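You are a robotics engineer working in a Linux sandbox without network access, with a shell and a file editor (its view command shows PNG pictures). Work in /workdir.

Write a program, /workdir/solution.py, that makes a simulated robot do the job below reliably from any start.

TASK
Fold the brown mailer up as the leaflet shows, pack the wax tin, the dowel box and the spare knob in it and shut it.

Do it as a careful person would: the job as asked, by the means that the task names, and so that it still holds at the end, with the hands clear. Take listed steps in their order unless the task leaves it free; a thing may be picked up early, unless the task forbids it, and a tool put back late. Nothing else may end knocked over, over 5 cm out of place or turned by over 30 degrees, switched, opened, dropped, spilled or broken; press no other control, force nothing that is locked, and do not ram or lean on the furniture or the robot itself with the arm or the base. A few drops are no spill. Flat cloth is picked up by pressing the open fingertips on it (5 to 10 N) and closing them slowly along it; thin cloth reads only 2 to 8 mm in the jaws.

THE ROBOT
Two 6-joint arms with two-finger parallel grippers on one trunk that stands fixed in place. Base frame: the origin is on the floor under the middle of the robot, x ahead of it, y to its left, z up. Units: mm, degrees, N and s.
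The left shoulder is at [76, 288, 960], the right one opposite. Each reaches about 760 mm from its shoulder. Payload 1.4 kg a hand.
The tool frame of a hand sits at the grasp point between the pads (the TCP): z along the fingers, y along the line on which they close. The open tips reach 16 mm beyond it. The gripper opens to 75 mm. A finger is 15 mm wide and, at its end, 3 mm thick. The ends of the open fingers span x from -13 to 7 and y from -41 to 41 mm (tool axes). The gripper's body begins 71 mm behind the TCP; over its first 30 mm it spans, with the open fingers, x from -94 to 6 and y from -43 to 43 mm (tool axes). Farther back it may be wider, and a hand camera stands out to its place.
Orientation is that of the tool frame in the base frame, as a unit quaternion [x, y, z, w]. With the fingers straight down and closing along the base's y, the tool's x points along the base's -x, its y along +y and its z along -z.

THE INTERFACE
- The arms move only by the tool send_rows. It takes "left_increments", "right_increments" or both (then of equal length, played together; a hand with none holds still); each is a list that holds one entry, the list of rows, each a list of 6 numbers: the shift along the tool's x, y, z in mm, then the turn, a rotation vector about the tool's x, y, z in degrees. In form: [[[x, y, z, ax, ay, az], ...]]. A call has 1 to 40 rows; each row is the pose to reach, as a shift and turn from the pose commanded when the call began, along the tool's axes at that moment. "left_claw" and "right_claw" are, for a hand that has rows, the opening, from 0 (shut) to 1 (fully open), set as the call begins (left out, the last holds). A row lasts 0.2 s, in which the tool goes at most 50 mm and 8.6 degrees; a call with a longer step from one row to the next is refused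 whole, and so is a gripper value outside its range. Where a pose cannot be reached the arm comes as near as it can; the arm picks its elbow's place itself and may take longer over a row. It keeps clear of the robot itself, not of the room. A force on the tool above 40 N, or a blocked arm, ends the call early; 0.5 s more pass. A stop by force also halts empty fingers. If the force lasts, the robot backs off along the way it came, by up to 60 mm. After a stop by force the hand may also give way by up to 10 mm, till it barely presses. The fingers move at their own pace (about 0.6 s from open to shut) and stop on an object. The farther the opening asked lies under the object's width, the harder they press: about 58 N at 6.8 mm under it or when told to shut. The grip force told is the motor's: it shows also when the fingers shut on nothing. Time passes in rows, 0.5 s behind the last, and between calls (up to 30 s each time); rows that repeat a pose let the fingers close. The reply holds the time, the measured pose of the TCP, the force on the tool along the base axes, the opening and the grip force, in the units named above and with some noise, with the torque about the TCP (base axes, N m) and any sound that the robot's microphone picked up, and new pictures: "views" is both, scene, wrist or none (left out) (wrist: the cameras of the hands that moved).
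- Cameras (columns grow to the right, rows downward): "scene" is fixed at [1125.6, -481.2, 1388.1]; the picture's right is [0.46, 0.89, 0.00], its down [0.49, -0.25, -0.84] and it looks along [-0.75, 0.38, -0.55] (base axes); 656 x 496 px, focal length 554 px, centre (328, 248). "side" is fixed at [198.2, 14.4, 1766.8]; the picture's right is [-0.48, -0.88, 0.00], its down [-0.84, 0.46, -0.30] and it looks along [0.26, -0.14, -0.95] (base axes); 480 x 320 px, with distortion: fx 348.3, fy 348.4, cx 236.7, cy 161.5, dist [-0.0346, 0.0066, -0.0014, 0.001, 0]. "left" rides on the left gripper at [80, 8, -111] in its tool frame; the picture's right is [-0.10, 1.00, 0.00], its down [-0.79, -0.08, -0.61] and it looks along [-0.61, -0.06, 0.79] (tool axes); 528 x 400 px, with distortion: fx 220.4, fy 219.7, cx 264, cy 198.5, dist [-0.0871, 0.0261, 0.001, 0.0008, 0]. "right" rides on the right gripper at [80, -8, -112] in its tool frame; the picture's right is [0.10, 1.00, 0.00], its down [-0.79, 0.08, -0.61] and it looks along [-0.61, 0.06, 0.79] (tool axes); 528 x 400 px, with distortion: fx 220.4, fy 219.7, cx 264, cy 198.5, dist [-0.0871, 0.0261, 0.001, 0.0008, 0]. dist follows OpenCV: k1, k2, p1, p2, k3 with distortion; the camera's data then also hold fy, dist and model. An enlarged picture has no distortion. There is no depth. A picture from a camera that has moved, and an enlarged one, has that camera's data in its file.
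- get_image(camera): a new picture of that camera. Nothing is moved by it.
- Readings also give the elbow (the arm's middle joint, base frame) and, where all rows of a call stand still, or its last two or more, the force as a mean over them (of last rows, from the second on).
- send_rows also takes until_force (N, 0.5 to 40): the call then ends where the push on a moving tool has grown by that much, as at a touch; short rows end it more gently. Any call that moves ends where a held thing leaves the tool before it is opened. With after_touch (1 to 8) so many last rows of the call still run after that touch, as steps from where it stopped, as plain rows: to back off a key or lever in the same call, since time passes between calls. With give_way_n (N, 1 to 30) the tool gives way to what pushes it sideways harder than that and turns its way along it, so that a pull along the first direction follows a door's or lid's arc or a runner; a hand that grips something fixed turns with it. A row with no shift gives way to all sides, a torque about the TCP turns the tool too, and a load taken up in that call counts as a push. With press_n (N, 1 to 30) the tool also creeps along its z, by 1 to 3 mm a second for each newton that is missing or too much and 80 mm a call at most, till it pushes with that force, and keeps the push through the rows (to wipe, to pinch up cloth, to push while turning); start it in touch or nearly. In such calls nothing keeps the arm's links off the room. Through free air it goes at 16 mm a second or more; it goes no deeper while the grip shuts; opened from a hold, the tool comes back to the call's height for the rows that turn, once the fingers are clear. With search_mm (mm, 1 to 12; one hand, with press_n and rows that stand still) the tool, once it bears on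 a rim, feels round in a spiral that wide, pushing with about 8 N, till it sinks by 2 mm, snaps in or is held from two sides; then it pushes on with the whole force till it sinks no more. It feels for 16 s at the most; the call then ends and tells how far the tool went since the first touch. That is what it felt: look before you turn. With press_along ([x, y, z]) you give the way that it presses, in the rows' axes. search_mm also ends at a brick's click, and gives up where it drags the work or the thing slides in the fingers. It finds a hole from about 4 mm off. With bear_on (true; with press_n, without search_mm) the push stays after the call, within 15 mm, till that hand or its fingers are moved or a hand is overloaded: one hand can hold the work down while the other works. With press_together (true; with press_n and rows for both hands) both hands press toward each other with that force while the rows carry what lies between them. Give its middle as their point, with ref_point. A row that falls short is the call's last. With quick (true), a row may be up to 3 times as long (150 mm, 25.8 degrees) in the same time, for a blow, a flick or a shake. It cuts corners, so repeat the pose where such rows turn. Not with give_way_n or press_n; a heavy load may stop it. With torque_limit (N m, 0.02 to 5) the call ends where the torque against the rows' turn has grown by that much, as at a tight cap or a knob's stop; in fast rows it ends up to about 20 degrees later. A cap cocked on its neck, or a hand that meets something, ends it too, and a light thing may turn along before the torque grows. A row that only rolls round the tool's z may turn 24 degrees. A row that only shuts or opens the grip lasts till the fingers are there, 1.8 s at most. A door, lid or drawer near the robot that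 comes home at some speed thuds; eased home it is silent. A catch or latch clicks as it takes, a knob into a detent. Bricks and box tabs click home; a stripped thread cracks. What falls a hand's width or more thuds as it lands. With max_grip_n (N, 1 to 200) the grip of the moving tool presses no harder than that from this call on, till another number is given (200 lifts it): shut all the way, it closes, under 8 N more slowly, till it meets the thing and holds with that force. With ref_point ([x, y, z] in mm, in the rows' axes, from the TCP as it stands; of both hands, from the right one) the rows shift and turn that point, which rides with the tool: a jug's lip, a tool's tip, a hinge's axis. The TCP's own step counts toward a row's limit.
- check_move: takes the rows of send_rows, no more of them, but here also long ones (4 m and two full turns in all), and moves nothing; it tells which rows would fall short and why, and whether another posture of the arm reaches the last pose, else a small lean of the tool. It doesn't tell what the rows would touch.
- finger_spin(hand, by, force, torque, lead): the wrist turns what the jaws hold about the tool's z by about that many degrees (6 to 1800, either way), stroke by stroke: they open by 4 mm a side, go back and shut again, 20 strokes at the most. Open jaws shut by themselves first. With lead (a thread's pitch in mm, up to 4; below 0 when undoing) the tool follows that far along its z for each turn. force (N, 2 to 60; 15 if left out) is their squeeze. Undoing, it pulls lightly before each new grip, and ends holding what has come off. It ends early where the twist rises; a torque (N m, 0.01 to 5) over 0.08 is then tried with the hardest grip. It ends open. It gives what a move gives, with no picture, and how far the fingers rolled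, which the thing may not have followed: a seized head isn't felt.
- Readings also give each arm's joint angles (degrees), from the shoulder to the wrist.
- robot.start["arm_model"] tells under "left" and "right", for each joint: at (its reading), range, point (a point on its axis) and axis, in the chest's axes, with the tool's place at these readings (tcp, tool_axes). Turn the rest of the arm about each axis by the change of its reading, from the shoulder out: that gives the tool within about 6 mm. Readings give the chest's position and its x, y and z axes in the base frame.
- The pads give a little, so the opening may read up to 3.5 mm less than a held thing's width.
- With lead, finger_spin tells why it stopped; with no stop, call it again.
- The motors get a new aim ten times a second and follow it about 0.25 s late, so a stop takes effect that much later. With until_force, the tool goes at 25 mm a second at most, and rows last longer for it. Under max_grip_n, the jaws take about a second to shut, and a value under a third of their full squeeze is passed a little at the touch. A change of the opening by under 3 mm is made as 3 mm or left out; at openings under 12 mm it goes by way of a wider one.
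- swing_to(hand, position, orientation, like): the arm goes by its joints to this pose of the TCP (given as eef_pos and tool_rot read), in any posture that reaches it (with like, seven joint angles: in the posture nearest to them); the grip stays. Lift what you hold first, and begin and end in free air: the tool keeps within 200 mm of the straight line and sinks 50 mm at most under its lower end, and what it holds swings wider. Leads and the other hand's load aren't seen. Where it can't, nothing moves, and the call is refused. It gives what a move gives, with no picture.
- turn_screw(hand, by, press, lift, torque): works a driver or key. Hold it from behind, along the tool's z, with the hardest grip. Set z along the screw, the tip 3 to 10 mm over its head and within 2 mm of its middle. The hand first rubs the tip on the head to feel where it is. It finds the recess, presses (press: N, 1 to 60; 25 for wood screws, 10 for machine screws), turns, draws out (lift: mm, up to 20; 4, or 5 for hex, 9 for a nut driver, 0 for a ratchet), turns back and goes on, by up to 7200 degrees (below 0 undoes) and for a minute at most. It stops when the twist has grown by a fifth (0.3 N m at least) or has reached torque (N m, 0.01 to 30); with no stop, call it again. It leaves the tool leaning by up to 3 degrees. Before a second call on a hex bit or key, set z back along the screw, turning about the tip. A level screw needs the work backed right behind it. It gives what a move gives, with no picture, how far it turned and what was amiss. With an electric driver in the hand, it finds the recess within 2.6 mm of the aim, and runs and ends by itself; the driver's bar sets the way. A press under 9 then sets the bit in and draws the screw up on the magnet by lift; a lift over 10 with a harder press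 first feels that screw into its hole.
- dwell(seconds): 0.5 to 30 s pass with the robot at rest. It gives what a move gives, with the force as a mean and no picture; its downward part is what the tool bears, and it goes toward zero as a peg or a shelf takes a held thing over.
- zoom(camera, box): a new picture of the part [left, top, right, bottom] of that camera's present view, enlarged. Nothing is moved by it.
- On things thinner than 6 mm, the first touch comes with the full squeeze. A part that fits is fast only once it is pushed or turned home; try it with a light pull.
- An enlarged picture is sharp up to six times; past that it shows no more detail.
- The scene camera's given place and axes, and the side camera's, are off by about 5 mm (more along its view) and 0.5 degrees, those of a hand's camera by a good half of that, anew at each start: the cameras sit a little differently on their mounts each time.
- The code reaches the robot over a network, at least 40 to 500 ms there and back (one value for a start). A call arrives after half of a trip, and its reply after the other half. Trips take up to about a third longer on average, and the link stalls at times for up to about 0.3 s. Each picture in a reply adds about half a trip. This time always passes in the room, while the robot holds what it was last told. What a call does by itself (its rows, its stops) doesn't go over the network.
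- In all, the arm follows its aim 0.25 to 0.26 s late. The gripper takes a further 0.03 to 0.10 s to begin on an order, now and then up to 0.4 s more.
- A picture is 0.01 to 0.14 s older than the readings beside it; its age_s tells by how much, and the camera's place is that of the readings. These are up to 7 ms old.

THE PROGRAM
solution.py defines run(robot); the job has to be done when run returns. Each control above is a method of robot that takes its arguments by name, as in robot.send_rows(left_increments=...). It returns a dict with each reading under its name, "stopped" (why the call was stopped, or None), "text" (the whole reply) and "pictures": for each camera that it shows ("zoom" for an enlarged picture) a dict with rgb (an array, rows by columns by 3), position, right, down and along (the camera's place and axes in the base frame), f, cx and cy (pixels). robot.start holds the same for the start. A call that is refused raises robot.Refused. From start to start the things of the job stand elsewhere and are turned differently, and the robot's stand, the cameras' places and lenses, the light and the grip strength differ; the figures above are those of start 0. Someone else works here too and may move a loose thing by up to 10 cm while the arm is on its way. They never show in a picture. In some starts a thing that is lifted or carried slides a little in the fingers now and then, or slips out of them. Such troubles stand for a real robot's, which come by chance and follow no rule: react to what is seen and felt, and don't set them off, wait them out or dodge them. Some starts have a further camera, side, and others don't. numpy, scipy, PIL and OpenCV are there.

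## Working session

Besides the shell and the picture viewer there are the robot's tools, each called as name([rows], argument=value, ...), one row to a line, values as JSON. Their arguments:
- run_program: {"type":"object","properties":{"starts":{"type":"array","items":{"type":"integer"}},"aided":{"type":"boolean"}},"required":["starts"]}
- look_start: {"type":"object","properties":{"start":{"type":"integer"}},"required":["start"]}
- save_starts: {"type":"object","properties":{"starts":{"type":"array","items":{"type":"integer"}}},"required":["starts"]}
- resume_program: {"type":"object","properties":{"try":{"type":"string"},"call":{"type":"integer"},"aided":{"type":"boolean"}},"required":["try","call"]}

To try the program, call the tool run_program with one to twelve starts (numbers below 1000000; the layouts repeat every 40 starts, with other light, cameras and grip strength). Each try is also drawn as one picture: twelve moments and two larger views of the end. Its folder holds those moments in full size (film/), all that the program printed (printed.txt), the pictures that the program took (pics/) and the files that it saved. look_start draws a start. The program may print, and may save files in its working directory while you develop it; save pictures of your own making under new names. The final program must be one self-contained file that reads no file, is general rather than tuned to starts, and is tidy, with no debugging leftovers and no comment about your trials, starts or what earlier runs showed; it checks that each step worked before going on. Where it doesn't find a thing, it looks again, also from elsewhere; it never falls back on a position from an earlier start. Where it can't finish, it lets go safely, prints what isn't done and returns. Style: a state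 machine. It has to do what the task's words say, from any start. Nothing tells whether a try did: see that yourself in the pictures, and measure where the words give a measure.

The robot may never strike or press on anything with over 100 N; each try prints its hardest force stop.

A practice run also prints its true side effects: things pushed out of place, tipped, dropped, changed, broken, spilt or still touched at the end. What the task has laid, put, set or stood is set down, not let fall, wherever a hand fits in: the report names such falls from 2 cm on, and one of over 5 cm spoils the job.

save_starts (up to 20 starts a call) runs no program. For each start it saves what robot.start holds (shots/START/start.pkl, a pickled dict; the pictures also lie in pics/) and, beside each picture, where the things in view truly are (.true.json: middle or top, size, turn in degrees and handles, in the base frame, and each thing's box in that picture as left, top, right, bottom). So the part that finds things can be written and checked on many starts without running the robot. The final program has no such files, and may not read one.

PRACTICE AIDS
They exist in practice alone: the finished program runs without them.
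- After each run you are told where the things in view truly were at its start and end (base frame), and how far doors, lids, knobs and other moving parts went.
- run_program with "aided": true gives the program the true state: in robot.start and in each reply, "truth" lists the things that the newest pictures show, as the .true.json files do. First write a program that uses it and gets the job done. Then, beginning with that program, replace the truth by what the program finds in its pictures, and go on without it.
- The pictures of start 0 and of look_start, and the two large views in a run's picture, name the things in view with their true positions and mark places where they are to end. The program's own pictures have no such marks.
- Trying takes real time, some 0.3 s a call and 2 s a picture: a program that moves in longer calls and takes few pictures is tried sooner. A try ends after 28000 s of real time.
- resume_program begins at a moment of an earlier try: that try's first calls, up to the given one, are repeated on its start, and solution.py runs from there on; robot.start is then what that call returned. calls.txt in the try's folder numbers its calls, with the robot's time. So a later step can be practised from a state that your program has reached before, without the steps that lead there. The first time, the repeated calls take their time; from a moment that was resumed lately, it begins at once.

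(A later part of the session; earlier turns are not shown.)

```bash
cd /workdir; cat src/24_things.py src/26_eyes.py
```

```text
# ------------------------------------------------------------------ seeing the other things

TIN, DOWELS, KNOB = 'wax tin', 'dowel box', 'spare knob'
SIZES = {TIN: (52, 52), DOWELS: (60, 38), KNOB: (34, 34)}


class Thing(Place):
    """Where a thing lies, with its length and width as it lies there."""

    def __init__(self, x, y, yaw, size):
        super().__init__(x, y, yaw)
        self.size, self.oblong = size, size[0] > 1.3 * size[1]

    def turn_from(self, other):
        return wrap(2 * (self.yaw - other.yaw)) / 2 * self.oblong

    def rim(self, margin=0):
        """Points on the rim of its top."""
        square = grid(np.linspace(-1, 1, 5), (-1, 0, 1)) if self.oblong else np.array(rings(1))
        return np.array([self.at(x, y, 20) for x, y in square * (vec(*self.size) / 2 + margin)])


def patch(inside, outside, height):
    """Points and weights that score 1 where a colour fills the inside and is missing from the outside."""
    points = np.concatenate([inside, outside])
    return (np.c_[points, np.full(len(points), height)],
            np.r_[np.full(len(inside), 1 / len(inside)), np.full(len(outside), -1 / len(outside))])


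def rings(*radii):
    return [(radius * cos(angle), radius * sin(angle)) for radius in radii for angle in range(0, 360, 30)]


def whiteness(sight):
    return ramp(-sight.tint, .05, .15) * ramp(sight.light, -.2, .3)


def redness(sight):
    return ramp(sight.red - .5 * sight.yellow, .08, .2)


def marks(name, sight):
    """The colours that a thing shows in this sight, and where it shows them."""
    if name == TIN:
        return [(sight, ramp(-sight.red, .14, .3), *patch(rings(15, 20), rings(26, 31), 20))]
    if name == KNOB:
        return [(sight, redness(sight) / 2, *patch(rings(5, 10, 15), rings(19, 24, 29), height)) for height in (7, 19)]
    lengthwise = np.linspace(-27, 27, 7)
    stripe, stripe_rim = grid(lengthwise, (12, 16)), np.r_[grid(lengthwise, (5, 23)), grid((-37, -33, 33, 37), (12, 16))]
    label, label_rim = grid(lengthwise, (-16, -5, 6)), np.r_[grid(lengthwise, (-23, 14)), grid((-34, 34), (-14, -5, 4))]
    return [(sight, ramp(-sight.yellow - sight.red, .3, .52), *patch(stripe, stripe_rim, 20)),
            (sight, whiteness(sight) / 2, *patch(label, label_rim, 20))]


def find_thing(name, sights, near=None, reach=130):
    """The thing, if it shows its top somewhere on the table or near a point, or None."""
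    evidence = [mark for sight in sights for mark in marks(name, sight)]
    xs, ys = ((np.arange(170, 800, 7), np.arange(-600, 600, 7)) if near is None else
              (around(near[0], reach, 5), around(near[1], reach, 5)))
    place, _ = sweep(evidence, xs, ys, range(0, 360, 20) if name == DOWELS else [0])
    for reach, step in ((10, 2.5), (3, .75)):
        yaws = around(place.yaw, 2 * reach, 2 * step) if name == DOWELS else [0]
        place, score = sweep(evidence, around(place.origin[0], reach, step), around(place.origin[1], reach, step), yaws)
    return Thing(*place.origin[:2], place.yaw, SIZES[name]) if score > .45 else None


def find_fallen(name, sight, near, box, others):
    """The thing, with any side up, in a view from above: the nearest patch of its colour and size, or None."""
    xs, ys = around(near[0], 170, 1), around(near[1], 170, 1)
    points = grid(xs, ys, [TABLE + 12])
    if name == KNOB:
        mask = sample(redness(sight), sight.project(points), 1.) > .4
    else:  # inside the mailer the light is browner
        inside = (abs(box.local(points)[:, :2]) < (90, 52)).all(1)
        mask = sample(sight.tint, sight.project(points), -1.) < np.where(inside, .03, -.11)
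    mask = mask.reshape(len(xs), -1).astype(np.uint8)
    for other in others:
        cv2.fillConvexPoly(mask, cv2.convexHull((other.rim(4)[:, 1::-1] - (ys[0], xs[0])).astype(np.int32)), 0)
    mask = cv2.morphologyEx(mask, cv2.MORPH_OPEN, np.ones((7, 7), np.uint8))
    found = []
    for outline in cv2.findContours(mask, cv2.RETR_EXTERNAL, cv2.CHAIN_APPROX_SIMPLE)[0]:
        (y, x), (a, b), angle = cv2.minAreaRect(outline)
        whole = 0 < outline.min() and outline.max() < len(xs) - 1
        if whole and .75 < max(a, b) / SIZES[name][0] < 1.3 and min(a, b) > 14:
            found.append(Thing(xs[0] + x, ys[0] + y, 90 * (a > b) - angle, (max(a, b), min(a, b))))
    return min(found, key=lambda thing: np.linalg.norm(thing.origin - near), default=None)


def bare_table(sight):
    """1 where the sight shows the table, and -1 where it shows the floor or something else as grey."""
    return ((abs(sight.tint) < .08) & (sight.light > -.7)).astype(np.float32) - (sight.tint < GREY_TINT)


def find_edge(sights):
    """The x of the table's near edge."""
    ys = np.arange(-480, 481, 20)
    points, weights = patch(grid((4, 12, 24), ys), grid((-4, -12, -24), ys), 0)
    evidence = [(sight, bare_table(sight), points, weights) for sight in sights]
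    return sweep(evidence, np.arange(120, 400, 2), [0], [0])[0].origin[0]


def on_leaflet(across, up):
    """Points on the leaflet, a white A3 card that leans back by 30 degrees."""
    return grid(across, up) @ vec((0, 1, 0), (sin(30), 0, cos(30)))


def find_leaflet(sights):
    """Points that cover the leaflet, which is told by its foot on the table; none if it isn't seen."""
    across = np.linspace(-195, 195, 11)
    face = on_leaflet(across, (6, 16, 40, 120))
    table = np.r_[grid((-22, -8), across, [0]), grid((0, 15), (-235, -222, 222, 235), [0])]
    points = np.r_[face, table]
    signs = np.r_[np.ones(len(face)), -np.ones(len(table))] / len(points)
    evidence = [(sight, whiteness(sight) - bare_table(sight).clip(0), points, signs) for sight in sights]
    place, _ = sweep(evidence, np.arange(450, 950, 12), np.arange(-300, 300, 30), range(-25, 26, 5))
    x, y, _ = place.origin
    place, score = sweep(evidence, around(x, 15, 3), around(y, 40, 8), around(place.yaw, 6, 1.5))
    cover = on_leaflet(np.linspace(-215, 215, 19), np.linspace(0, 300, 13))
    return place.origin + cover @ place.axes.T if score > .4 else np.zeros((0, 3))


# ------------------------------------------------------------------ the cameras and their calibration

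ARM_DOUBT = np.r_[[2] * 6, 4, 4, 4, 2, 2, 2, [1] * 6, 3, 3, 3, .4, .4, .4]  # as Arm.errors
STAND_DOUBT = np.r_[[1e-3] * 18, 5, 5, 9, .5, .5, .5]
ROUGH_SLACK = vec(10, 10, 10, 3, 3, 3)
LENS = vec(80, 0, -111)  # where a hand's camera is
SCATTER = vec(.4, .4, .4, .07, .07, .07)  # what is left of a camera's error when all of these are known

# A camera's place as it is given, and the hand that carries it.
Mount = namedtuple('Mount', 'camera position axes tcp tool sensitivity')
# A camera's place in the blank's frame as a picture shows it, and the root of the information on that.
Fix = namedtuple('Fix', 'mount position axes weight')


def leaning(camera, lean, sideways=0):
    """The hand leaned toward its camera; its jaws are level unless it also leans sideways."""
    return spin(camera * Z) @ spin(lean * Y) @ spin(sideways * X) @ upright(0)


def viewpoint(target, distance, axes):
    """The aim from which a hand's camera sees the target past the fingers."""
    return Aim(target - axes @ (distance * vec(-sin(16), 0, cos(16)) + LENS - TIP), axes)


def overhead(rig, hand, target):
    """The steepest view of the target that the hand has room for, or None."""
    home = unit((rig.arms[hand].pivots[0] - target) * vec(1, 1, 0))
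    for slant, distance, sideways, camera, lean in grid((0, 12, 24, 40), (330, 270), (0, -14, 14, -26, 26),
                                                        (90, 60, 120, 150), (-18, -28)):
        toward = cos(slant) * Z + sin(slant) * home
        axes = spin(slant * np.cross(Z, home)) @ leaning(camera * OUTWARD[hand], lean, sideways)
        aim = Aim(target + distance * toward - axes @ (LENS - TIP), axes)
        (q,), margin = rig.postures(hand, [aim])
        if margin > 8 and rig.room(hand, q, OPEN, rig.obstacles).min() > 25:
            return aim
    return None


class Eyes:
    """Takes the pictures, and learns from the flat blank where the cameras and the hands truly are."""

    def __init__(self, rig):
        self.rig, self.tints = rig, {}
        self.stands = [camera for camera in rig.robot.start['pictures'] if camera not in HANDS]
        self.errors = {camera: np.zeros(24) for camera in self.stands}
        self.errors.update({hand: arm.errors for hand, arm in rig.arms.items()})

    def true_pose(self, mount):
        errors = self.errors[mount.camera]
        error = mount.sensitivity @ errors[:18]
        twist = spin(error[3:])
        return (mount.tcp + error[:3] + twist @ (mount.position - mount.tcp + mount.tool @ errors[18:21]),
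                twist @ spin(mount.tool @ errors[21:]) @ mount.axes)

    def develop(self, camera, picture):
        sight = Sight(camera, picture, self.tints.get(camera))
        self.tints[camera] = sight.table_tint
        carrier = ((*self.rig.read_pose(camera), self.rig.arms[camera].sensitivity(self.rig.joints(camera)))
                   if camera in HANDS else (sight.position, sight.axes, np.zeros((6, 18))))
        sight.mount = Mount(camera, sight.position, sight.axes, *carrier)
        sight.position, sight.axes = self.true_pose(sight.mount)
        return sight

    def take(self, camera):
        return self.develop(camera, self.rig.call('get_image', camera=camera)['pictures'][camera])

    def take_close(self, camera, points):
        """An enlarged picture of these points and their surroundings, or a whole one if they fill it."""
        lens = self.rig.robot.start['pictures'][camera]
        position, axes = lens['position'], np.array([lens['right'], lens['down'], lens['along']]).T
        if camera in HANDS:
            tcp, tool = self.rig.pose(camera)
            first = self.rig.read_pose(camera, self.rig.robot.start)
            position, axes = tcp + tool @ first[1].T @ (position - first[0]), tool @ first[1].T @ axes
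        rays = (points - position) @ axes
        pixels = lens['f'] * rays[:, :2] / np.maximum(rays[:, 2:], 1) + (lens['cx'], lens['cy'])
        margin, size = 55 * lens['f'] / np.median(rays[:, 2]), vec(*lens['rgb'].shape[1::-1])
        low, high = np.clip(pixels.min(0) - margin, 0, size), np.clip(pixels.max(0) + margin, 0, size)
        if (high - low).min() < 30 or ((high - low) / size).max() > .85:
            return self.take(camera)
        reply = self.rig.call('zoom', camera=camera, box=[int(edge) for edge in (*low, *high)])
        return self.develop(camera, reply['pictures']['zoom'])

    @staticmethod
    def fix(blank, sight, turn):
        """Where the sight's camera is, told by the blank's outline; None if that isn't clear."""
        blank = copy.deepcopy(blank)
        if turn:
            aim_roughly(blank, sight, turn)
        information = fit(blank, [sight], doubt(.01, .01), ROUGH_SLACK, (20, 12, 8, 5, 3, 2, 2))[-6:, -6:]
        votes, _ = agreement(blank, [sight])
        if len(votes) < 50 or votes.mean() < .5:
            return None
        scatter = np.linalg.inv(information + 1e-6 * np.eye(6)) + np.diag(SCATTER ** 2)
        return Fix(sight.mount, blank.box.local(sight.position), blank.box.axes.T @ sight.axes,
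                   np.linalg.inv(np.linalg.cholesky(scatter)))

    def adjust(self, blank, fixes):
        """Finds the errors, and the blank's place, that explain the fixes. Returns how far off each stays."""
        cameras = list(self.errors)
        prior = np.concatenate([[1e-4] * 3] + [(ARM_DOUBT if camera in HANDS else STAND_DOUBT) ** -2.
                                               for camera in cameras])
        for turn in range(6):
            known = np.concatenate([np.zeros(3), *self.errors.values()])
            information, pull, misses = np.diag(prior), -prior * known, []
            for fix in fixes:
                mount, box = fix.mount, blank.box
                position, axes = self.true_pose(mount)
                miss = fix.weight @ np.r_[box.at(*fix.position) - position, turn_of(box.axes @ fix.axes @ axes.T)]
                lever, slopes = np.eye(6), np.zeros((6, len(prior)))
                lever[:3, 3:] = -skew(position - mount.tcp) * RAD
                slopes[:2, :2], slopes[:, 2] = -np.eye(2), -np.r_[np.cross(Z, position - box.origin) * RAD, Z]
                first = 3 + 24 * cameras.index(mount.camera)
                slopes[:, first:first + 24] = np.c_[lever @ mount.sensitivity, block_diag(mount.tool, mount.tool)]
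                slopes = fix.weight @ slopes
                misses.append(np.linalg.norm(miss))
                trust = 1 / (1 + (misses[-1] / 4) ** 2) if turn > 1 else 1
                information += trust * slopes.T @ slopes
                pull += trust * slopes.T @ miss
            step = np.linalg.solve(information, pull)
            blank.state[:3] += step[:3]
            for errors, change in zip(self.errors.values(), step[3:].reshape(-1, 24)):
                errors += change
        return np.array(misses)


def tour(rig, hand, target, count=17):
    """Views of the target from postures of the arm that are as unlike each other as can be, in a handy order."""
    aims, postures = [], []
    for camera, lean, sideways, distance in grid(np.arange(55, 200, 18), (-10, 8, 26, 42), (-24, 0, 24), (235, 330)):
        aim = viewpoint(target, distance, leaning(camera * OUTWARD[hand], lean, sideways))
        (q,), margin = rig.postures(hand, [aim])
        middles, radii = rig.arms[hand].balls(q, OPEN)
        if (margin > 14 and (middles[:, 2] - radii).min() > TABLE + 45
                and rig.room(hand, q, OPEN, rig.obstacles).min() > 40):
            aims.append(aim)
            postures.append(q)
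    apart = cdist(postures, postures)
    chosen = [int(np.argmin(cdist([rig.joints(hand)], postures)))]
    while len(chosen) < min(count, len(aims)):
        chosen.append(int(np.argmax(apart[chosen].min(0))))
    order = [chosen.pop(0)]
    while chosen:
        order.append(chosen.pop(np.argmin(apart[order[-1], chosen])))
    return [aims[k] for k in order]
```

```bash
cd /workdir; sed -n 1,330p src/30_steps.py
```

```text
# ------------------------------------------------------------------ folding

PRY_X, TIP_X = 30, 38  # where along the front wall it is lifted, and where it is held to tip the base
HUB = (0, 46)  # the middle of the flat blank
SPOTS = [(side * x, y) for side in (1, -1) for x, y in (
    (180, 28), (180, -28), (124, 0), (115, 80), (115, -80), (55, -82), (60, 82), (105, 178), (45, 242), (60, 150),
    (60, 0))]
HOVER = 45  # the height from which fingertips come down on the flat blank
SETTING = 8  # seconds for which a crease is held, to take its set
HOLD_X, HOLD_LEAN = 56, 20  # where the helping hand holds the front wall, and how it leans
GRIP_DEPTH = 28  # how far from its crease the fingertips hold the front wall


def side_of(box, hand):
    """The sign of the mailer's x on this hand's side of the robot."""
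    return 1 if box.axes[1, 0] * OUTWARD[hand] > 0 else -1


def bearing(side, degrees):
    """A bearing that is given for the mailer's +x side, mirrored to this side."""
    return degrees if side > 0 else 180 - degrees


def on_front(box, x, angle, side, lean=0, crease=(-56, .8), force=np.zeros(3), depth=GRIP_DEPTH):
    """The hand in the plane of the front wall, when that stands at this angle."""
    return Aim(box.at(x, crease[0] - depth * cos(angle), crease[1] + depth * sin(angle)),
               box.hand(side * lean, angle - 90, bearing(side, 0)), force)


def take_front(rig, hand, box, x, angle, lean=0):
    """Pinches the front wall from above, sets it upright and tells how high it is held."""
    side = side_of(box, hand)
    for slant in (angle, (angle + 90) / 2, 90):
        astride = on_front(box, x, angle, side, lean, depth=GRIP_DEPTH + 2)
        astride = astride._replace(axes=on_front(box, x, slant, side, lean).axes)
        above = astride._replace(at=astride.at - 65 * astride.axes[:, 2])
        if rig.reaches(hand, [above, astride]) > 6 and (above.at - 180 * above.axes[:, 2])[0] > 190:
            break
    rig.swing(hand, above._replace(at=above.at + 15 * Z), 55)
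    rig.go(hand, above, astride)
    rig.grip(hand, 0)
    rig.go(hand, on_front(box, x, 90, side, lean), on_front(box, x, 90, side, lean, force=8 * Z), hold=1)
    depth = box.local(rig.here(hand).at)[2] - .8
    rig.goal[hand] = on_front(box, x, 90, side, lean, depth=depth)
    return depth


def let_go(rig, hand, width=25):
    """Opens the jaws and draws the fingers up and back."""
    if rig.goal[hand].force.any():
        rig.shift(hand, Z)
    rig.grip(hand, width, hold=2)
    rig.shift(hand, 65 * unit(Z - rig.goal[hand].axes[:, 2]))


def press_down(rig, hand, at, axes, width, force=14, height=90):
    rig.swing(hand, Aim(at + height * Z, axes), width)
    rig.go(hand, *[Aim(at + gap * Z, axes) for gap in (20, 9, 4, 0)], Aim(at, axes, force * Z))


def lift_off(rig, hand, height=90):
    rig.go(hand, rig.goal[hand]._replace(force=np.zeros(3)),
           rig.goal[hand]._replace(at=rig.goal[hand].at + height * Z, force=np.zeros(3)))


def drag(rig, places, touches, press=10):
    """Slides the flat blank through these places under a fingertip of each hand."""
    ways = {}
    for hand in sorted(touches, key=lambda hand: -places[0].at(*touches[hand][0])[1] * OUTWARD[hand]):
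        spot, axes = touches[hand]
        points = [place.at(*spot, 1.6) for place in places]
        steps = np.diff(points, axis=0)
        ways[hand] = [Aim(point, axes, press * (Z - .55 * step / max(np.linalg.norm(step), 2)))
                      for point, step in zip(points[1:], steps)] + [Aim(points[-1], axes, press * Z)]
        press_down(rig, hand, points[0], axes, 0, press, HOVER)
    rig.move(ways, step=15)
    rig.move({hand: [way[-1]._replace(force=np.zeros(3)), Aim(way[-1].at + HOVER * Z, way[-1].axes)]
              for hand, way in ways.items()})


# A fingertip on a spot of the blank, and the balls that hold its arm at some places of a slide.
Touch = namedtuple('Touch', 'spot axes middles radii')


def touch_at(rig, hand, spot, places, edge):
    """A way for the hand to stay on that spot of the blank through these places, or None."""
    track = np.array([place.at(*spot) for place in places])
    if track[:, 0].min() < max(edge + 18, 205) or (track[:, 1] * OUTWARD[hand]).min() < -160:
        return None
    for camera, lean in ((125, 0), (125, 15), (100, 10), (150, 22)):
        axes = leaning(camera * OUTWARD[hand], lean)
        postures, margin = rig.postures(hand, [Aim(at, axes) for at in (*track, *(track[[0, -1]] + HOVER * Z))])
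        if margin > 9 and min(rig.room(hand, q, 0, rig.obstacles[rig.obstacles[:, 2] > TABLE + 15]).min()
                              for q in postures) > 12:
            middles, radii = zip(*[rig.arms[hand].balls(q, 0) for q in postures])
            return Touch(spot, axes, middles, radii[0])
    return None


def blank_room(places, leaflet):
    """How far the flat blank stays from the robot's column and from the leaflet at these places."""
    rim = np.concatenate([place.origin + BLANK.points @ place.axes.T for place in places])
    return min(np.linalg.norm(rim[:, :2], axis=1).min() - COLUMN, cdist(rim, leaflet).min(initial=np.inf))


def turning_x(edge):
    """Where the blank's middle lies best while it is turned: within easy reach, yet clear of the column."""
    return max(edge + 110, COLUMN + 245)


def slides(box, goal, edge, leaflet):
    """Slides toward the goal, the roomy and long ones first."""
    turn, first, hub = wrap(goal.yaw - box.yaw), box.at(*HUB), goal.at(*HUB)
    if abs(turn) > 30:
        hub[0] = turning_x(edge)
    found = []
    for share, shift in ((1, 1), (.7, 1), (.5, .75), (.35, .5), (.2, .3), (.05, .4)):
        if abs(turn * share) <= 70:
            ways = [between(box, placed(HUB, first + (hub - first) * shift + x * X, box.yaw + 1.1 * turn * share), HUB)
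                    for x in (0, 15, -15, 30, 50)]
            found.append(max(((min(blank_room(way[1:], leaflet), 20), way) for way in ways), key=lambda pair: pair[0]))
    return [way for _, way in sorted(found, key=lambda pair: -min(pair[0], 12))]


def plan_drag(rig, slides, edge, spots):
    """The first of the slides for which both hands find one of these spots on the blank, and their touches."""
    for places in slides:
        some = places[::max(1, len(places) // 3)] + places[-1:]
        left, right = ([touch for spot in spots if (touch := touch_at(rig, hand, spot, some, edge))] for hand in HANDS)
        pairs = [(np.linalg.norm(np.subtract(a.spot, b.spot)), a, b) for a in left for b in right
                 if all((cdist(*middles) - a.radii - b.radii[:, None]).min() > 25
                        for middles in zip(b.middles, a.middles))]
        apart, a, b = max(pairs, key=lambda pair: pair[0], default=(0, None, None))
        if apart > 250:
            return places, {LEFT: a[:2], RIGHT: b[:2]}
    raise Trouble('the hands find no hold on the blank')


def between(start, end, spot=(0, 0)):
    """Places from start to end, over which that spot of the mailer goes straight."""
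    turn, first, last = wrap(end.yaw - start.yaw), start.at(*spot), end.at(*spot)
    count = 2 + int(max(abs(turn) / 6, np.linalg.norm(last - first) / 15))
    return [placed(spot, first + (last - first) * share, start.yaw + turn * share)
            for share in np.linspace(0, 1, count)]


def placed(spot, at, yaw):
    """The place that has this spot of the mailer at that point."""
    return Place(*(at[:2] - (spin(yaw * Z) @ vec(*spot, 0))[:2]), yaw)


def reaches_front(rig, hand, box):
    """Whether the hand gets over the flat front wall with its fingers straight down."""
    side = side_of(box, hand)
    return rig.reaches(hand, [Aim(box.at(side * PRY_X, -74, 90), box.hand(0, -2, bearing(side, 0)))]) > 3


def span_front(rig, hand, box, lean, press, grip):
    """Stands one finger on the base and closes the other on the front wall's edge.

    Returns what gives the aims that lean the hand back about the standing finger.
    """
    side = side_of(box, hand)
    tilted = lambda lean: box.hand(0, lean, bearing(side, 0))
    press_down(rig, hand, box.at(side * PRY_X, -74, .8), tilted(lean), OPEN, press, 70)
    rig.grip(hand, 0, force=grip, hold=5)
    inner = vec(0, -side * rig.width(hand) / 2, 16)
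    pivot = rig.here(hand, inner).at * vec(1, 1, 0) + box.at(0, 0, 1.6) * Z
    return lambda lean, press=0, up=0: Aim(pivot + up * Z, tilted(lean), press * Z, inner)


def pry_front(rig, hand, box, grip):
    """Levers the edge of the flat front wall up, till it slips off the finger."""
    leaned = span_front(rig, hand, box, -2, 24, grip)
    with suppress(Trouble):  # the jolt of that can stop the arm
        for lean in (0, 10, 17, 24, 31, 40):
            rig.go(hand, leaned(lean, 28), turn=4)
            if rig.width(hand) < 40:
                break
    rig.shift(hand, 12 * Z, width=OPEN)
    rig.go(hand, leaned(0, up=60))


def push_front_up(rig, hand, box):
    """Folds the half raised front wall over between the jaws, or levers it higher if it is too low for that."""
    leaned = span_front(rig, hand, box, 0, 21, 7)
    with suppress(Trouble):
        rig.go(hand, leaned(2, 24), leaned(25, 24), turn=4)
        if rig.width(hand) > 30:
            rig.go(hand, leaned(56, 24), turn=4, hold=4)
        else:
            rig.go(hand, leaned(38, 24), max_grip_n=16, width=0, turn=4, hold=4)
    if rig.width(hand) > 30:
        rig.shift(hand, 12 * Z, width=OPEN)
        rig.go(hand, leaned(0, up=80))
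    else:
        tip, level = rig.here(hand), leaned(0).axes
        rig.go(hand, Aim(tip.at + 3 * Z, tip.axes), Aim(tip.at + 3 * Z, level))
        rig.go(hand, Aim(tip.at + box.along(0, -6, 20), level), width=45)
        lift_off(rig, hand, 50)


def fold_back(rig, hand, box, depth):
    """Tips the base, by the held front wall, over the back wall and down again."""
    side, helper = side_of(box, hand), OTHER[hand]

    def tipped(base, wall, press=0., spring=0., away=0.):
        crease = 56 - away - 112 * cos(min(base, 130)), .8 + 112 * sin(base)
        return on_front(box, side * TIP_X, wall, side, crease=crease, depth=depth,
                        force=box.axes @ spin(-base * X) @ vec(0, -press, -spring))

    pin = Aim(box.at(-side * 80, 94, 1.6), box.hand(-side * 38, 25, bearing(-side, 0)))
    press_down(rig, helper, pin.at, pin.axes, 0, 14)
    try:
        rig.go(hand, tipped(15, 90, 0, 1), tipped(30, 90, 0, 1), tipped(45, 90, 1, 2), tipped(60, 90, 3, 3),
               tipped(75, 90, 5, 3), tipped(90, 93, 8, 3), tipped(107, 102, 10, 3))
        spring = 3
        for _ in range(2):
            spring += rig.insist(hand, box.along(0, sin(107), cos(107)))
            depth -= (rig.here(hand).at - rig.goal[hand].at) @ rig.goal[hand].axes[:, 2]
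            rig.go(hand, tipped(107, 102, 10, spring))
        rig.go(helper, *[pin._replace(at=pin.at + box.along(-side * out, back, up))
                         for out, back, up in ((6, 1, 1), (28, 6, 14), (125, 30, 55), (245, 30, 120))])
        rig.park(helper)
    except Trouble:  # left standing on its back wall, the blank would be hard to take again
        rig.go_on(hand, [tipped(base, 90) for base in range(105, -1, -15)])
        raise
    for base, wall, press in ((118, 112, 8), (130, 120, 5), (140, 125, 3), (146, 127, 2)):
        rig.go(hand, tipped(base, wall, press, spring))
        spring += rig.insist(hand, box.along(0, sin(base), cos(base)))
    rig.dwell(2.5 * SETTING)
    rig.go(hand, *[tipped(base, wall, away=away) for base, wall, away in (
        (135, 125, 0), (120, 120, 10), (105, 112, 25), (90, 105, 45), (70, 105, 45), (50, 105, 45), (35, 105, 30),
        (18, 105, 12), (0, 110, 0), (0, 90, 0))])


def carry(rig, hand, box, to):
    """Slides the mailer by the held front wall toward another place, and tells where it has got to."""
    aim = rig.goal[hand]
    at, axes = box.local(aim.at) + 2.5 * Z, box.axes.T @ aim.axes
    rig.go(hand, *[Aim(place.at(*at), place.axes @ axes) for place in between(box, to)[1:]])
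    return placed(at[:2], rig.here(hand).at, to.yaw)


def pin_side(rig, hand, box):
    """Holds the flat side panel on this hand's side down."""
    side = side_of(box, hand)
    press_down(rig, hand, box.at(side * 168, -3, 1.6), box.hand(side * 35, 0, bearing(side, 0)), OPEN, 18)


def crease_front(rig, hand, box, angle, peak=149):
    """Pushes the front wall well over, so that it springs back to upright."""
    side = side_of(box, hand)
    inward = lambda wall: box.along(0, sin(wall), cos(wall))

    def outside(wall, push=0.):
        return Aim(box.at(side * 26, -56 - 38 * cos(wall), .8 + 38 * sin(wall)) - 4.5 * inward(wall),
                   box.hand(side * 18, np.interp(wall, (50, 110), (-22, -5)), bearing(side, 0)), -push * inward(wall))

    way = [outside(wall, np.interp(wall, (angle, angle + 50), (0, 4.5))) for wall in np.linspace(angle, peak, 10)]
    start = way[0]._replace(at=way[0].at + box.along(0, -26))
    rig.swing(hand, start._replace(at=start.at + 70 * Z), 0)
    rig.go(hand, start, *way)
    for _ in range(2):
        rig.insist(hand, inward(peak))
    rig.dwell(SETTING)
    rig.go(hand, outside(130), outside(110), outside(90), outside(75), outside(75)._replace(at=outside(75).at + 70 * Z))


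def fold_ear(rig, hand, box, end, wall):
    """Hooks a finger behind the ear at this end (+1 is the back) and pushes it well round.

    At the back the jaws stand open, which keeps the hand's body in front of the lid's wing.
    """
    side = side_of(box, hand)
    width, forward = (60, 10) if end > 0 else (0, 0)

    def behind(angle, reach=39, gap=3, height=23):
        crease = 56 + height * cos(wall) / sin(wall)
        at = box.at(side * (93.4 + reach * cos(angle) + gap * sin(angle)),
                    end * (crease - reach * sin(angle) + gap * cos(angle)), height)
        axes = box.hand(side * np.interp(angle, (20, 90), (48, 43)), -forward, bearing(side, 0))
        return Aim(at, axes, point=vec(0, -side * width / 2, 16))

    hook = behind(0, 37, 15)
    beside = hook._replace(at=hook.at + box.along(side * 40, 0, 5))
    rig.swing(hand, beside._replace(at=beside.at + box.along(side * 10, -end * 10, 45)), width)
    rig.go(hand, beside, hook, *[behind(angle) for angle in np.linspace(10, 152, 10)])
    rig.dwell(SETTING)
    rig.go(hand, *[behind(angle) for angle in (125, 105, 85, 65)],
           behind(65)._replace(at=behind(65).at + box.along(side * 60, 0, 30)))


def hold_front(rig, hand, box, angle):
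    """Takes the front wall near this hand's end of it, out of the other hand's way."""
    return take_front(rig, hand, box, side_of(box, hand) * HOLD_X, angle, HOLD_LEAN)


def holding(box, hand, depth, angle):
    side = side_of(box, hand)
    return on_front(box, side * HOLD_X, angle, side, HOLD_LEAN, depth=depth)


def hold_back_upright(rig, hand, box, wall):
    """Pinches the back ear on this hand's side and turns the back wall upright by it."""
    side, crease = side_of(box, hand), box.at(0, 56, .8)

    def turned(aim, by):
        turn = spin(box.along(by, 0))
        return Aim(crease + turn @ (aim.at - crease), turn @ aim.axes)

    astride = lambda y, z: turned(Aim(box.at(side * 93.4, y, z), box.hand(0, -44, bearing(side, -90))), wall - 90)
    rig.swing(hand, astride(0, 95), 40)
    rig.go(hand, astride(12, 62), astride(28, 24), hold=1)
    rig.grip(hand, 0)
    held = rig.here(hand)
    rig.go(hand, *[turned(held, by) for by in np.linspace(0, 88.5 - wall, 4)], hold=1)


def on_side(box, hand, y=-5, z=91, press=0):
    """The hand astride the side wall or above it, with the lowest corner of its fingertips at y, z."""
    side = side_of(box, hand)
    return Aim(box.at(side * 93.4, y, z), box.hand(0, -38, bearing(side, -90)), press * Z, vec(6, 0, 16))


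def hold_side(rig, hand, box):
    """Stands the fingertips on the base and clamps both ears, or the finished wall, on this hand's side."""
    astride = partial(on_side, box, hand)
```

```bash
cd /workdir; sed -n 331,700p src/30_steps.py
```

```text
    rig.swing(hand, astride(), 44)
    rig.go(hand, astride(0, 60), astride(8, 22))
    rig.go(hand, astride(8, 9), astride(8, 4), astride(8, 1.6), astride(8, 1.6, 4), width=16, hold=2)
    rig.grip(hand, 0)
    rig.go(hand, astride(8, 1.6, 8))


def at_side(box, hand, x, z, outward, offset, forward=34):
    """The hand at the side wall, leaning outward, with the point that lies so far toward its inner finger at x, z."""
    side = side_of(box, hand)
    return Aim(box.at(side * x, -14, z), box.hand(side * outward, -forward, bearing(side, -90)),
               point=vec(0, side * offset, 16))


def raise_side(rig, hand, box):
    """The other hand tips the mailer, and this one gets under the flat side panel and pushes it up and over."""
    side, helper, tip = side_of(box, hand), OTHER[hand], partial(at_side, box, hand)
    level = rig.goal[helper]
    edge, roll = box.at(-side * 95.7, 0), spin(box.along(0, -side * 24))
    rig.swing(hand, tip(235, 110, 62, 0, 10), 0)
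    rig.go(helper, level._replace(at=edge + roll @ (level.at - edge), axes=roll @ level.axes))
    rig.go(hand, tip(225, 50, 65, 0, 10), tip(152, 44, 65, 0, 12))
    rig.move({hand: [tip(134, 42, 60, 0, 20)], helper: [level]})
    rig.go(hand, tip(122, 48, 50, 0, 28), tip(112, 56, 40, 0))
    rig.go(hand, tip(108, 64, 35, 15), tip(101, 76, 30, 15), width=30)
    rig.go(hand, tip(87, 78, 27, 15), tip(76, 70, 25, 15), tip(71, 57, 22, 15), step=12)


def raise_side_again(rig, hand, box):
    """One finger pushes the half rolled side wall upright, and the other creases its top and presses it inward."""
    side, tip = side_of(box, hand), partial(at_side, box, hand)

    def on_top(z, press=0):
        return Aim(box.at(side * 90.5, -28, z), tip(0, 0, 52, 0, 18).axes, press * box.along(side * .15, 0, 1),
                   vec(0, side * 16, 2))

    rig.swing(hand, tip(190, 90, 55, -23, 20), 46)
    rig.go(hand, tip(175, 30, 55, -23, 20), tip(130, 30, 55, -23, 26), tip(100, 37, 52, -23, 26), step=15)
    rig.go(hand, on_top(72), on_top(57), width=32, step=6)
    rig.go(hand, on_top(56, 27), hold=4)
    rig.go(hand, on_top(58), on_top(66), step=6)
    rig.go(hand, tip(71, 57, 22, 15), width=30, step=6, turn=4)


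def latch_side(rig, hand, box):
    """Presses the inner wall down and pinches it home, easing the pinch till both tabs are heard to go in."""
    tip, clicks, hold = partial(at_side, box, hand), rig.clicks, rig.goal[OTHER[hand]]
    rig.go(hand, tip(70, 42, 10, 15), tip(70, 24, 0, 15), tip(74, 12, 0, 15), tip(79, 12, 0, 15), step=10)
    try:
        rig.go(hand, tip(93, 12, 0, 0), width=0, step=4, hold=4, max_grip_n=100)
    except Trouble:  # the jolt of the jaws can stop the hands, which then lose their push
        rig.move({hand: [tip(93, 12, 0, 0)], OTHER[hand]: [hold]}, {hand: 0}, step=4, hold=3)
    for grip in (12, 8, 5):
        if rig.clicks < clicks + 2:
            rig.go(hand, tip(93, 10, 0, 0)._replace(force=16 * Z), width=0, hold=4, max_grip_n=grip)
    let_go(rig, hand)


# ------------------------------------------------------------------ packing

TAKING, LOW, OVER_WALLS = 2, 31, 74  # the heights of the fingertips when they take a thing and when they carry it
BERTHS = {KNOB: (-2, -22), TIN: (-36, 13), DOWELS: (43, -2)}  # in the order of packing

# A way to hold a thing: the hand, the bearing of its camera, its lean and the thing's width in its jaws.
Grasp = namedtuple('Grasp', 'hand camera lean across')


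def hand_for(at):
    return LEFT if at[1] > 0 else RIGHT


def lean_inside(y):
    """The lean that takes a hand past the front wall and the open lid to this y in the mailer."""
    return 29.5 + .43 * y


def beyond_walls(box, thing):
    """How far outside the mailer's walls the middle of the thing is."""
    return (abs(box.local(thing.origin)[:2]) - (95.7, 56)).max()


def over(at, grasp, height):
    """The hand with the lowest corner of its fingertips that high over the point."""
    return Aim(at + (height + 6 * abs(sin(grasp.lean))) * Z, leaning(grasp.camera, grasp.lean))


def before(at, grasp):
    """From where the hand comes down on a thing."""
    aim = over(at, grasp, LOW)
    return aim._replace(at=aim.at - 55 * aim.axes[:, 2])


def close_view(at, grasp):
    """From where the hand looks at a thing before taking it: just above it, unless that view is too flat."""
    return viewpoint(at + 10 * Z, 290, leaning(grasp.camera, 34)) if grasp.lean > 36 else over(at, grasp, LOW - 4)


def freedom(rig, hand, aims, width):
    """The least of the hand's margins at these aims, in degrees and mm. The first aim is the lowest."""
    postures, margin = rig.postures(hand, aims)
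    if margin < 3:
        return margin - 100
    middles, radii = rig.arms[hand].balls(postures[0], width)
    above = (middles[:, 2] - radii)[len(FINGER_BALLS) * 2:].min() - TABLE
    return min(margin, above, *[rig.room(hand, q, width, rig.obstacles).min() + 5 for q in postures], 25)


def ease(rig, at, grasp):
    """How freely the hand gets at a thing in this way."""
    return freedom(rig, grasp.hand, [over(at, grasp, TAKING), before(at, grasp), close_view(at, grasp)], OPEN)


def best_grasp(rig, thing, leans, endwise=False):
    """The easiest way to take the thing with one of these leans, the first of them preferred, and its ease."""
    hand, (length, width) = hand_for(thing.origin), thing.size
    if thing.oblong:
        ways = [(thing.yaw + turn, length if turn % 180 else width) for turn in range(0, 360, 90 if endwise else 180)]
    else:
        ways = [(camera * OUTWARD[hand], width) for camera in range(45, 230, 15)]
    grasps = [Grasp(hand, camera, lean, across) for camera, across in ways for lean in leans]
    eases = [ease(rig, thing.origin, grasp) for grasp in grasps]
    best = np.argmax([value - abs(grasp.lean - leans[0]) / 8 - abs(wrap(grasp.camera - 150 * OUTWARD[hand])) / 30
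                      for grasp, value in zip(grasps, eases)])
    return grasps[best], eases[best]


def pick_up(rig, at, grasp):
    """Takes the thing under the hand and lifts it."""
    hand = grasp.hand
    rig.go(hand, over(at, grasp, LOW - 6), over(at, grasp, TAKING), step=15)
    rig.grip(hand, 0, 14, hold=5)
    if not 12 < rig.width(hand) < grasp.across + 8:
        raise Trouble('the jaws missed the thing')
    rig.loads[hand] = rig.width(hand)
    rig.go(hand, over(at, grasp, LOW))


def set_down(rig, at, grasp, way=()):
    """Carries the held thing through these aims, lowers it onto the point, lets go and rises again."""
    hand, above = grasp.hand, over(at, grasp, OVER_WALLS if way else LOW)
    if not rig.holds(hand):
        raise Trouble('the thing has slipped out of the jaws')
    rig.go(hand, *way, *[above] * 3, over(at, grasp, TAKING + 7), over(at, grasp, TAKING - 1))
    if not rig.holds(hand):
        raise Trouble('the thing has slipped out of the jaws')
    rig.grip(hand, rig.loads.pop(hand) + 9, hold=2)
    rig.go(hand, above)


def to_shoulder(rig, at):
    """The level way from the point to the shoulder on its side."""
    return (rig.arms[hand_for(at)].pivots[0] - at) * vec(1, 1, 0)


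def draw_nearer(rig, thing, press=5):
    """Draws a thing that is too far off for a grasp toward the robot, under a fingertip."""
    hand, way = hand_for(thing.origin), to_shoulder(rig, thing.origin)
    home = unit(way)
    start = thing.origin + 21 * Z - 12 * home
    end = start + home * max(50, np.linalg.norm(way) - 560)
    axes = max((spin(lean * np.cross(Z, home)) @ upright(camera * OUTWARD[hand])
                for lean in (42, 52, 62) for camera in range(60, 300, 20)),
               key=lambda axes: freedom(rig, hand, [Aim(start, axes), Aim(end, axes)], 0))
    press_down(rig, hand, start, axes, 0, press, 60)
    rig.go(hand, Aim(end, axes, press * (Z - .35 * home)), step=15, hold=2)
    rig.goal[hand] = rig.here(hand)
    rig.shift(hand, 60 * Z)


def reseat(rig, box, thing, berth):
    """Takes up a thing that lies near its berth in the mailer, and sets it down there."""
    hand, (x, y, _) = hand_for(thing.origin), box.local(thing.origin)
    grasp = Grasp(hand, box.yaw - 90, lean_inside(y), np.ptp(box.local(thing.rim())[:, 0]))
    rig.swing(hand, over(thing.origin, grasp, OVER_WALLS + 20), grasp.across + 16)
    pick_up(rig, box.at(x, y, 1.6), grasp)
    set_down(rig, box.at(*berth, 1.6), grasp)
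    rig.shift(hand, 50 * Z)


def slide_inside(rig, box, thing, berth, press=7):
    """Draws a thing that lies in the mailer to its berth under a fingertip. The other hand stops the mailer."""
    start, end = box.local(thing.origin)[:2], vec(*berth)
    side = 1 if start[0] > end[0] else -1
    hand, helper = HANDS if side_of(box, LEFT) == side else HANDS[::-1]
    stop = lambda x, push=0: Aim(box.at(-side * x, -10, 30), box.hand(-side * 48, 0, bearing(-side, 0)),
                                 box.along(-side * push, 0))
    on_top = lambda spot, force=0 * Z: Aim(box.at(*spot, 39 if thing.size[1] < 26 else 21),
                                           leaning(box.yaw - 90, lean_inside(spot[1])), force)
    rig.swing(helper, stop(150), 0)
    rig.go(helper, stop(102))
    press_down(rig, hand, *on_top(start)[:2], 0, press, 70)
    rig.move({hand: [on_top(end, press * (Z - .35 * box.along(*unit(end - start))))], helper: [stop(102, 1.5)]},
             step=10, hold=2)
    rig.goal[hand] = rig.here(hand)
    rig.shift(hand, 70 * Z)
    rig.go(helper, stop(150))


# ------------------------------------------------------------------ shutting

def on_lid(box, tilt, x, along, inward=0.):
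    """A point beside the lid, which is that far on its way from upright to shut."""
    return box.at(x, 55.5 - along * sin(tilt) - inward * cos(tilt), 54.9 + along * cos(tilt) - inward * sin(tilt))


def on_tuck(box, hand, tilt, lean, press=0., shear=0., reach=26, x=45):
    """The hand astride the tuck flap, which leans forward by that much."""
    side = side_of(box, hand)
    return Aim(on_lid(box, tilt, side * x, 109.5) + box.along(0, -reach * sin(lean), reach * cos(lean)),
               box.axes @ spin(lean * X) @ spin(side * 34 * Y) @ upright(bearing(side, 0)),
               box.along(0, -press * sin(tilt) - shear * cos(tilt), press * cos(tilt) - shear * sin(tilt)))


def take_tuck(rig, hand, box, lid, tilt=0):
    """Pinches the tuck flap and holds the mailer down by it, with the lid upright."""
    lean = max(lid, 0)
    rig.swing(hand, on_tuck(box, hand, lid, lean + 12, reach=45, x=150), 60)
    rig.go(hand, on_tuck(box, hand, lid, lean + 5, reach=35, x=100), on_tuck(box, hand, lid, lean))
    rig.grip(hand, 0)
    rig.go(hand, on_tuck(box, hand, tilt, tilt, 4))


def leave_tuck(rig, hand, box):
    rig.go(hand, on_tuck(box, hand, 0, 0), width=40, hold=2)
    rig.go(hand, on_tuck(box, hand, 0, 5, reach=35, x=100), on_tuck(box, hand, 0, 15, reach=45, x=170))


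def fold_wing(rig, hand, box, peak=150):
    """Pushes the wing on this hand's side well round, so that it springs back to square."""
    side, helper = side_of(box, hand), OTHER[hand]

    def behind(angle, reach=33, gap=3, push=0.):
        at = on_lid(box, 0, side * (87.4 + reach * cos(angle) + gap * sin(angle)), 76,
                    reach * sin(angle) - gap * cos(angle))
        heading = np.interp(angle, (60, 150), (0, 30))
        return Aim(at, box.axes @ spin(-side * heading * Z) @ spin(side * 60 * Y) @ upright(bearing(side, 0)),
                   push * box.along(side * sin(angle), cos(angle)))

    rig.swing(hand, behind(0, 95, 22), 0)
    held = rig.goal[helper]
    way = [behind(angle, push=min(3, 1 + angle / 60)) for angle in np.linspace(10, peak, 10)]
    rig.go(hand, behind(0, 33, 22))
    rig.move({hand: way, helper: [held._replace(force=held.force - aim.force) for aim in way]}, step=15)
    rig.dwell(SETTING)
    rig.move({hand: [behind(angle) for angle in (130, 110, 90, 70)] + [behind(70, 33, 60)], helper: [held]})


def crease_tuck(rig, hand, box):
    """Turns the held tuck flap forward, and then the lid a little."""
    helper = OTHER[hand]
    take_front(rig, helper, box, side_of(box, helper) * 62, 88, 32)
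    rig.go(helper, rig.goal[helper]._replace(force=6 * Z))
    rig.go(hand, *[on_tuck(box, hand, -.62 * lean, lean, 0, .5 + lean / 60) for lean in np.linspace(12, 74, 7)])
    rig.dwell(SETTING)
    rig.go(hand, *[on_tuck(box, hand, tilt, lean) for tilt, lean in ((-25, 70), (-8, 64), (10, 64), (2, 66))])
    rig.go(hand, width=30, hold=2)
    rig.shift(hand, box.along(side_of(box, hand) * 110, -10, 5))
    let_go(rig, helper)


def tuck_in(rig, hand, box, lid, tuck):
    """Draws the lid down with one finger on it and one on its flap, which goes in behind the front wall.

    The other hand stands behind the mailer and keeps it from sliding off.
    """
    side, helper, width = side_of(box, hand), OTHER[hand], 50

    def astride(tilt, angle, gap=1., drag=0., reach=30, x=18):
        at = on_lid(box, tilt, side * x, 109.5 + reach * cos(angle) + gap * sin(angle),
                    reach * sin(angle) - gap * cos(angle))
        push = max(0, angle - tuck + 8) / 18 * (gap < 5)
        return Aim(at, box.hand(side * 35, min(0, 50 - tilt), bearing(side, 0)),
                   box.axes @ spin((tilt + angle) * X) @ vec(0, push, -drag), vec(5, side * width / 2, 16))

    def on_top(tilt, along, lean, opening=width, press=2.):
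        return Aim(on_lid(box, tilt, side * 18, along, -1), box.hand(side * 35, -lean, bearing(side, 0)), press * Z,
                   vec(5, -side * opening / 2, 16))

    def backing(x, y, z, force=np.zeros(3)):
        return Aim(box.at(-side * x, y, z), box.hand(-side * 52, 20 if x < 100 else 8, bearing(-side, 0)), force)

    rig.swing(hand, astride(lid, tuck, 30, x=170), width)
    rig.go(hand, astride(lid, tuck, 25), astride(lid, tuck),
           *[astride(tilt, tuck + tilt / 5) for tilt in np.linspace(lid + 8, 47, 4)], step=15)
    rig.swing(helper, backing(150, 80, 72), 0)
    rig.go(helper, backing(40, 72, 60), backing(12, 68, 44), backing(12, 59, 44))
    way = [astride(tilt, angle, drag=drag) for tilt, angle, drag in (
        (47, 85, .2), (48, 98, .5), (50, 108, .8), (53, 114, 1), (60, 114, 1.3), (67, 114, 1.3), (74, 112, 1.3))]
    for part in (way[:2], way[2:4], way[4:]):
        rig.move({hand: part, helper: [backing(12, 59, 44, -aim.force * vec(1, 1, 0)) for aim in part]}, step=8, hold=1)
    rig.move({hand: [on_top(77, 62, 14), on_top(81, 62, 3)], helper: [backing(12, 60, 44)]}, step=8, turn=4)
    rig.go(helper, backing(12, 66, 44), backing(150, 80, 72))
    rig.go(hand, on_top(83, 76, 0, OPEN), on_top(90, 78, 0, OPEN), on_top(90, 78, 0, OPEN, 12), width=OPEN, step=8)
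    rig.dwell(3)
    lift_off(rig, hand)


def press_lid(rig, hand, box):
    """Presses a lid home whose flap is already behind the front wall."""
    side = side_of(box, hand)
    press_down(rig, hand, on_lid(box, 90, side * 18, 78, -1), box.hand(side * 35, 0, bearing(side, 0)), 0, 12)
    rig.dwell(3)
    lift_off(rig, hand)
```

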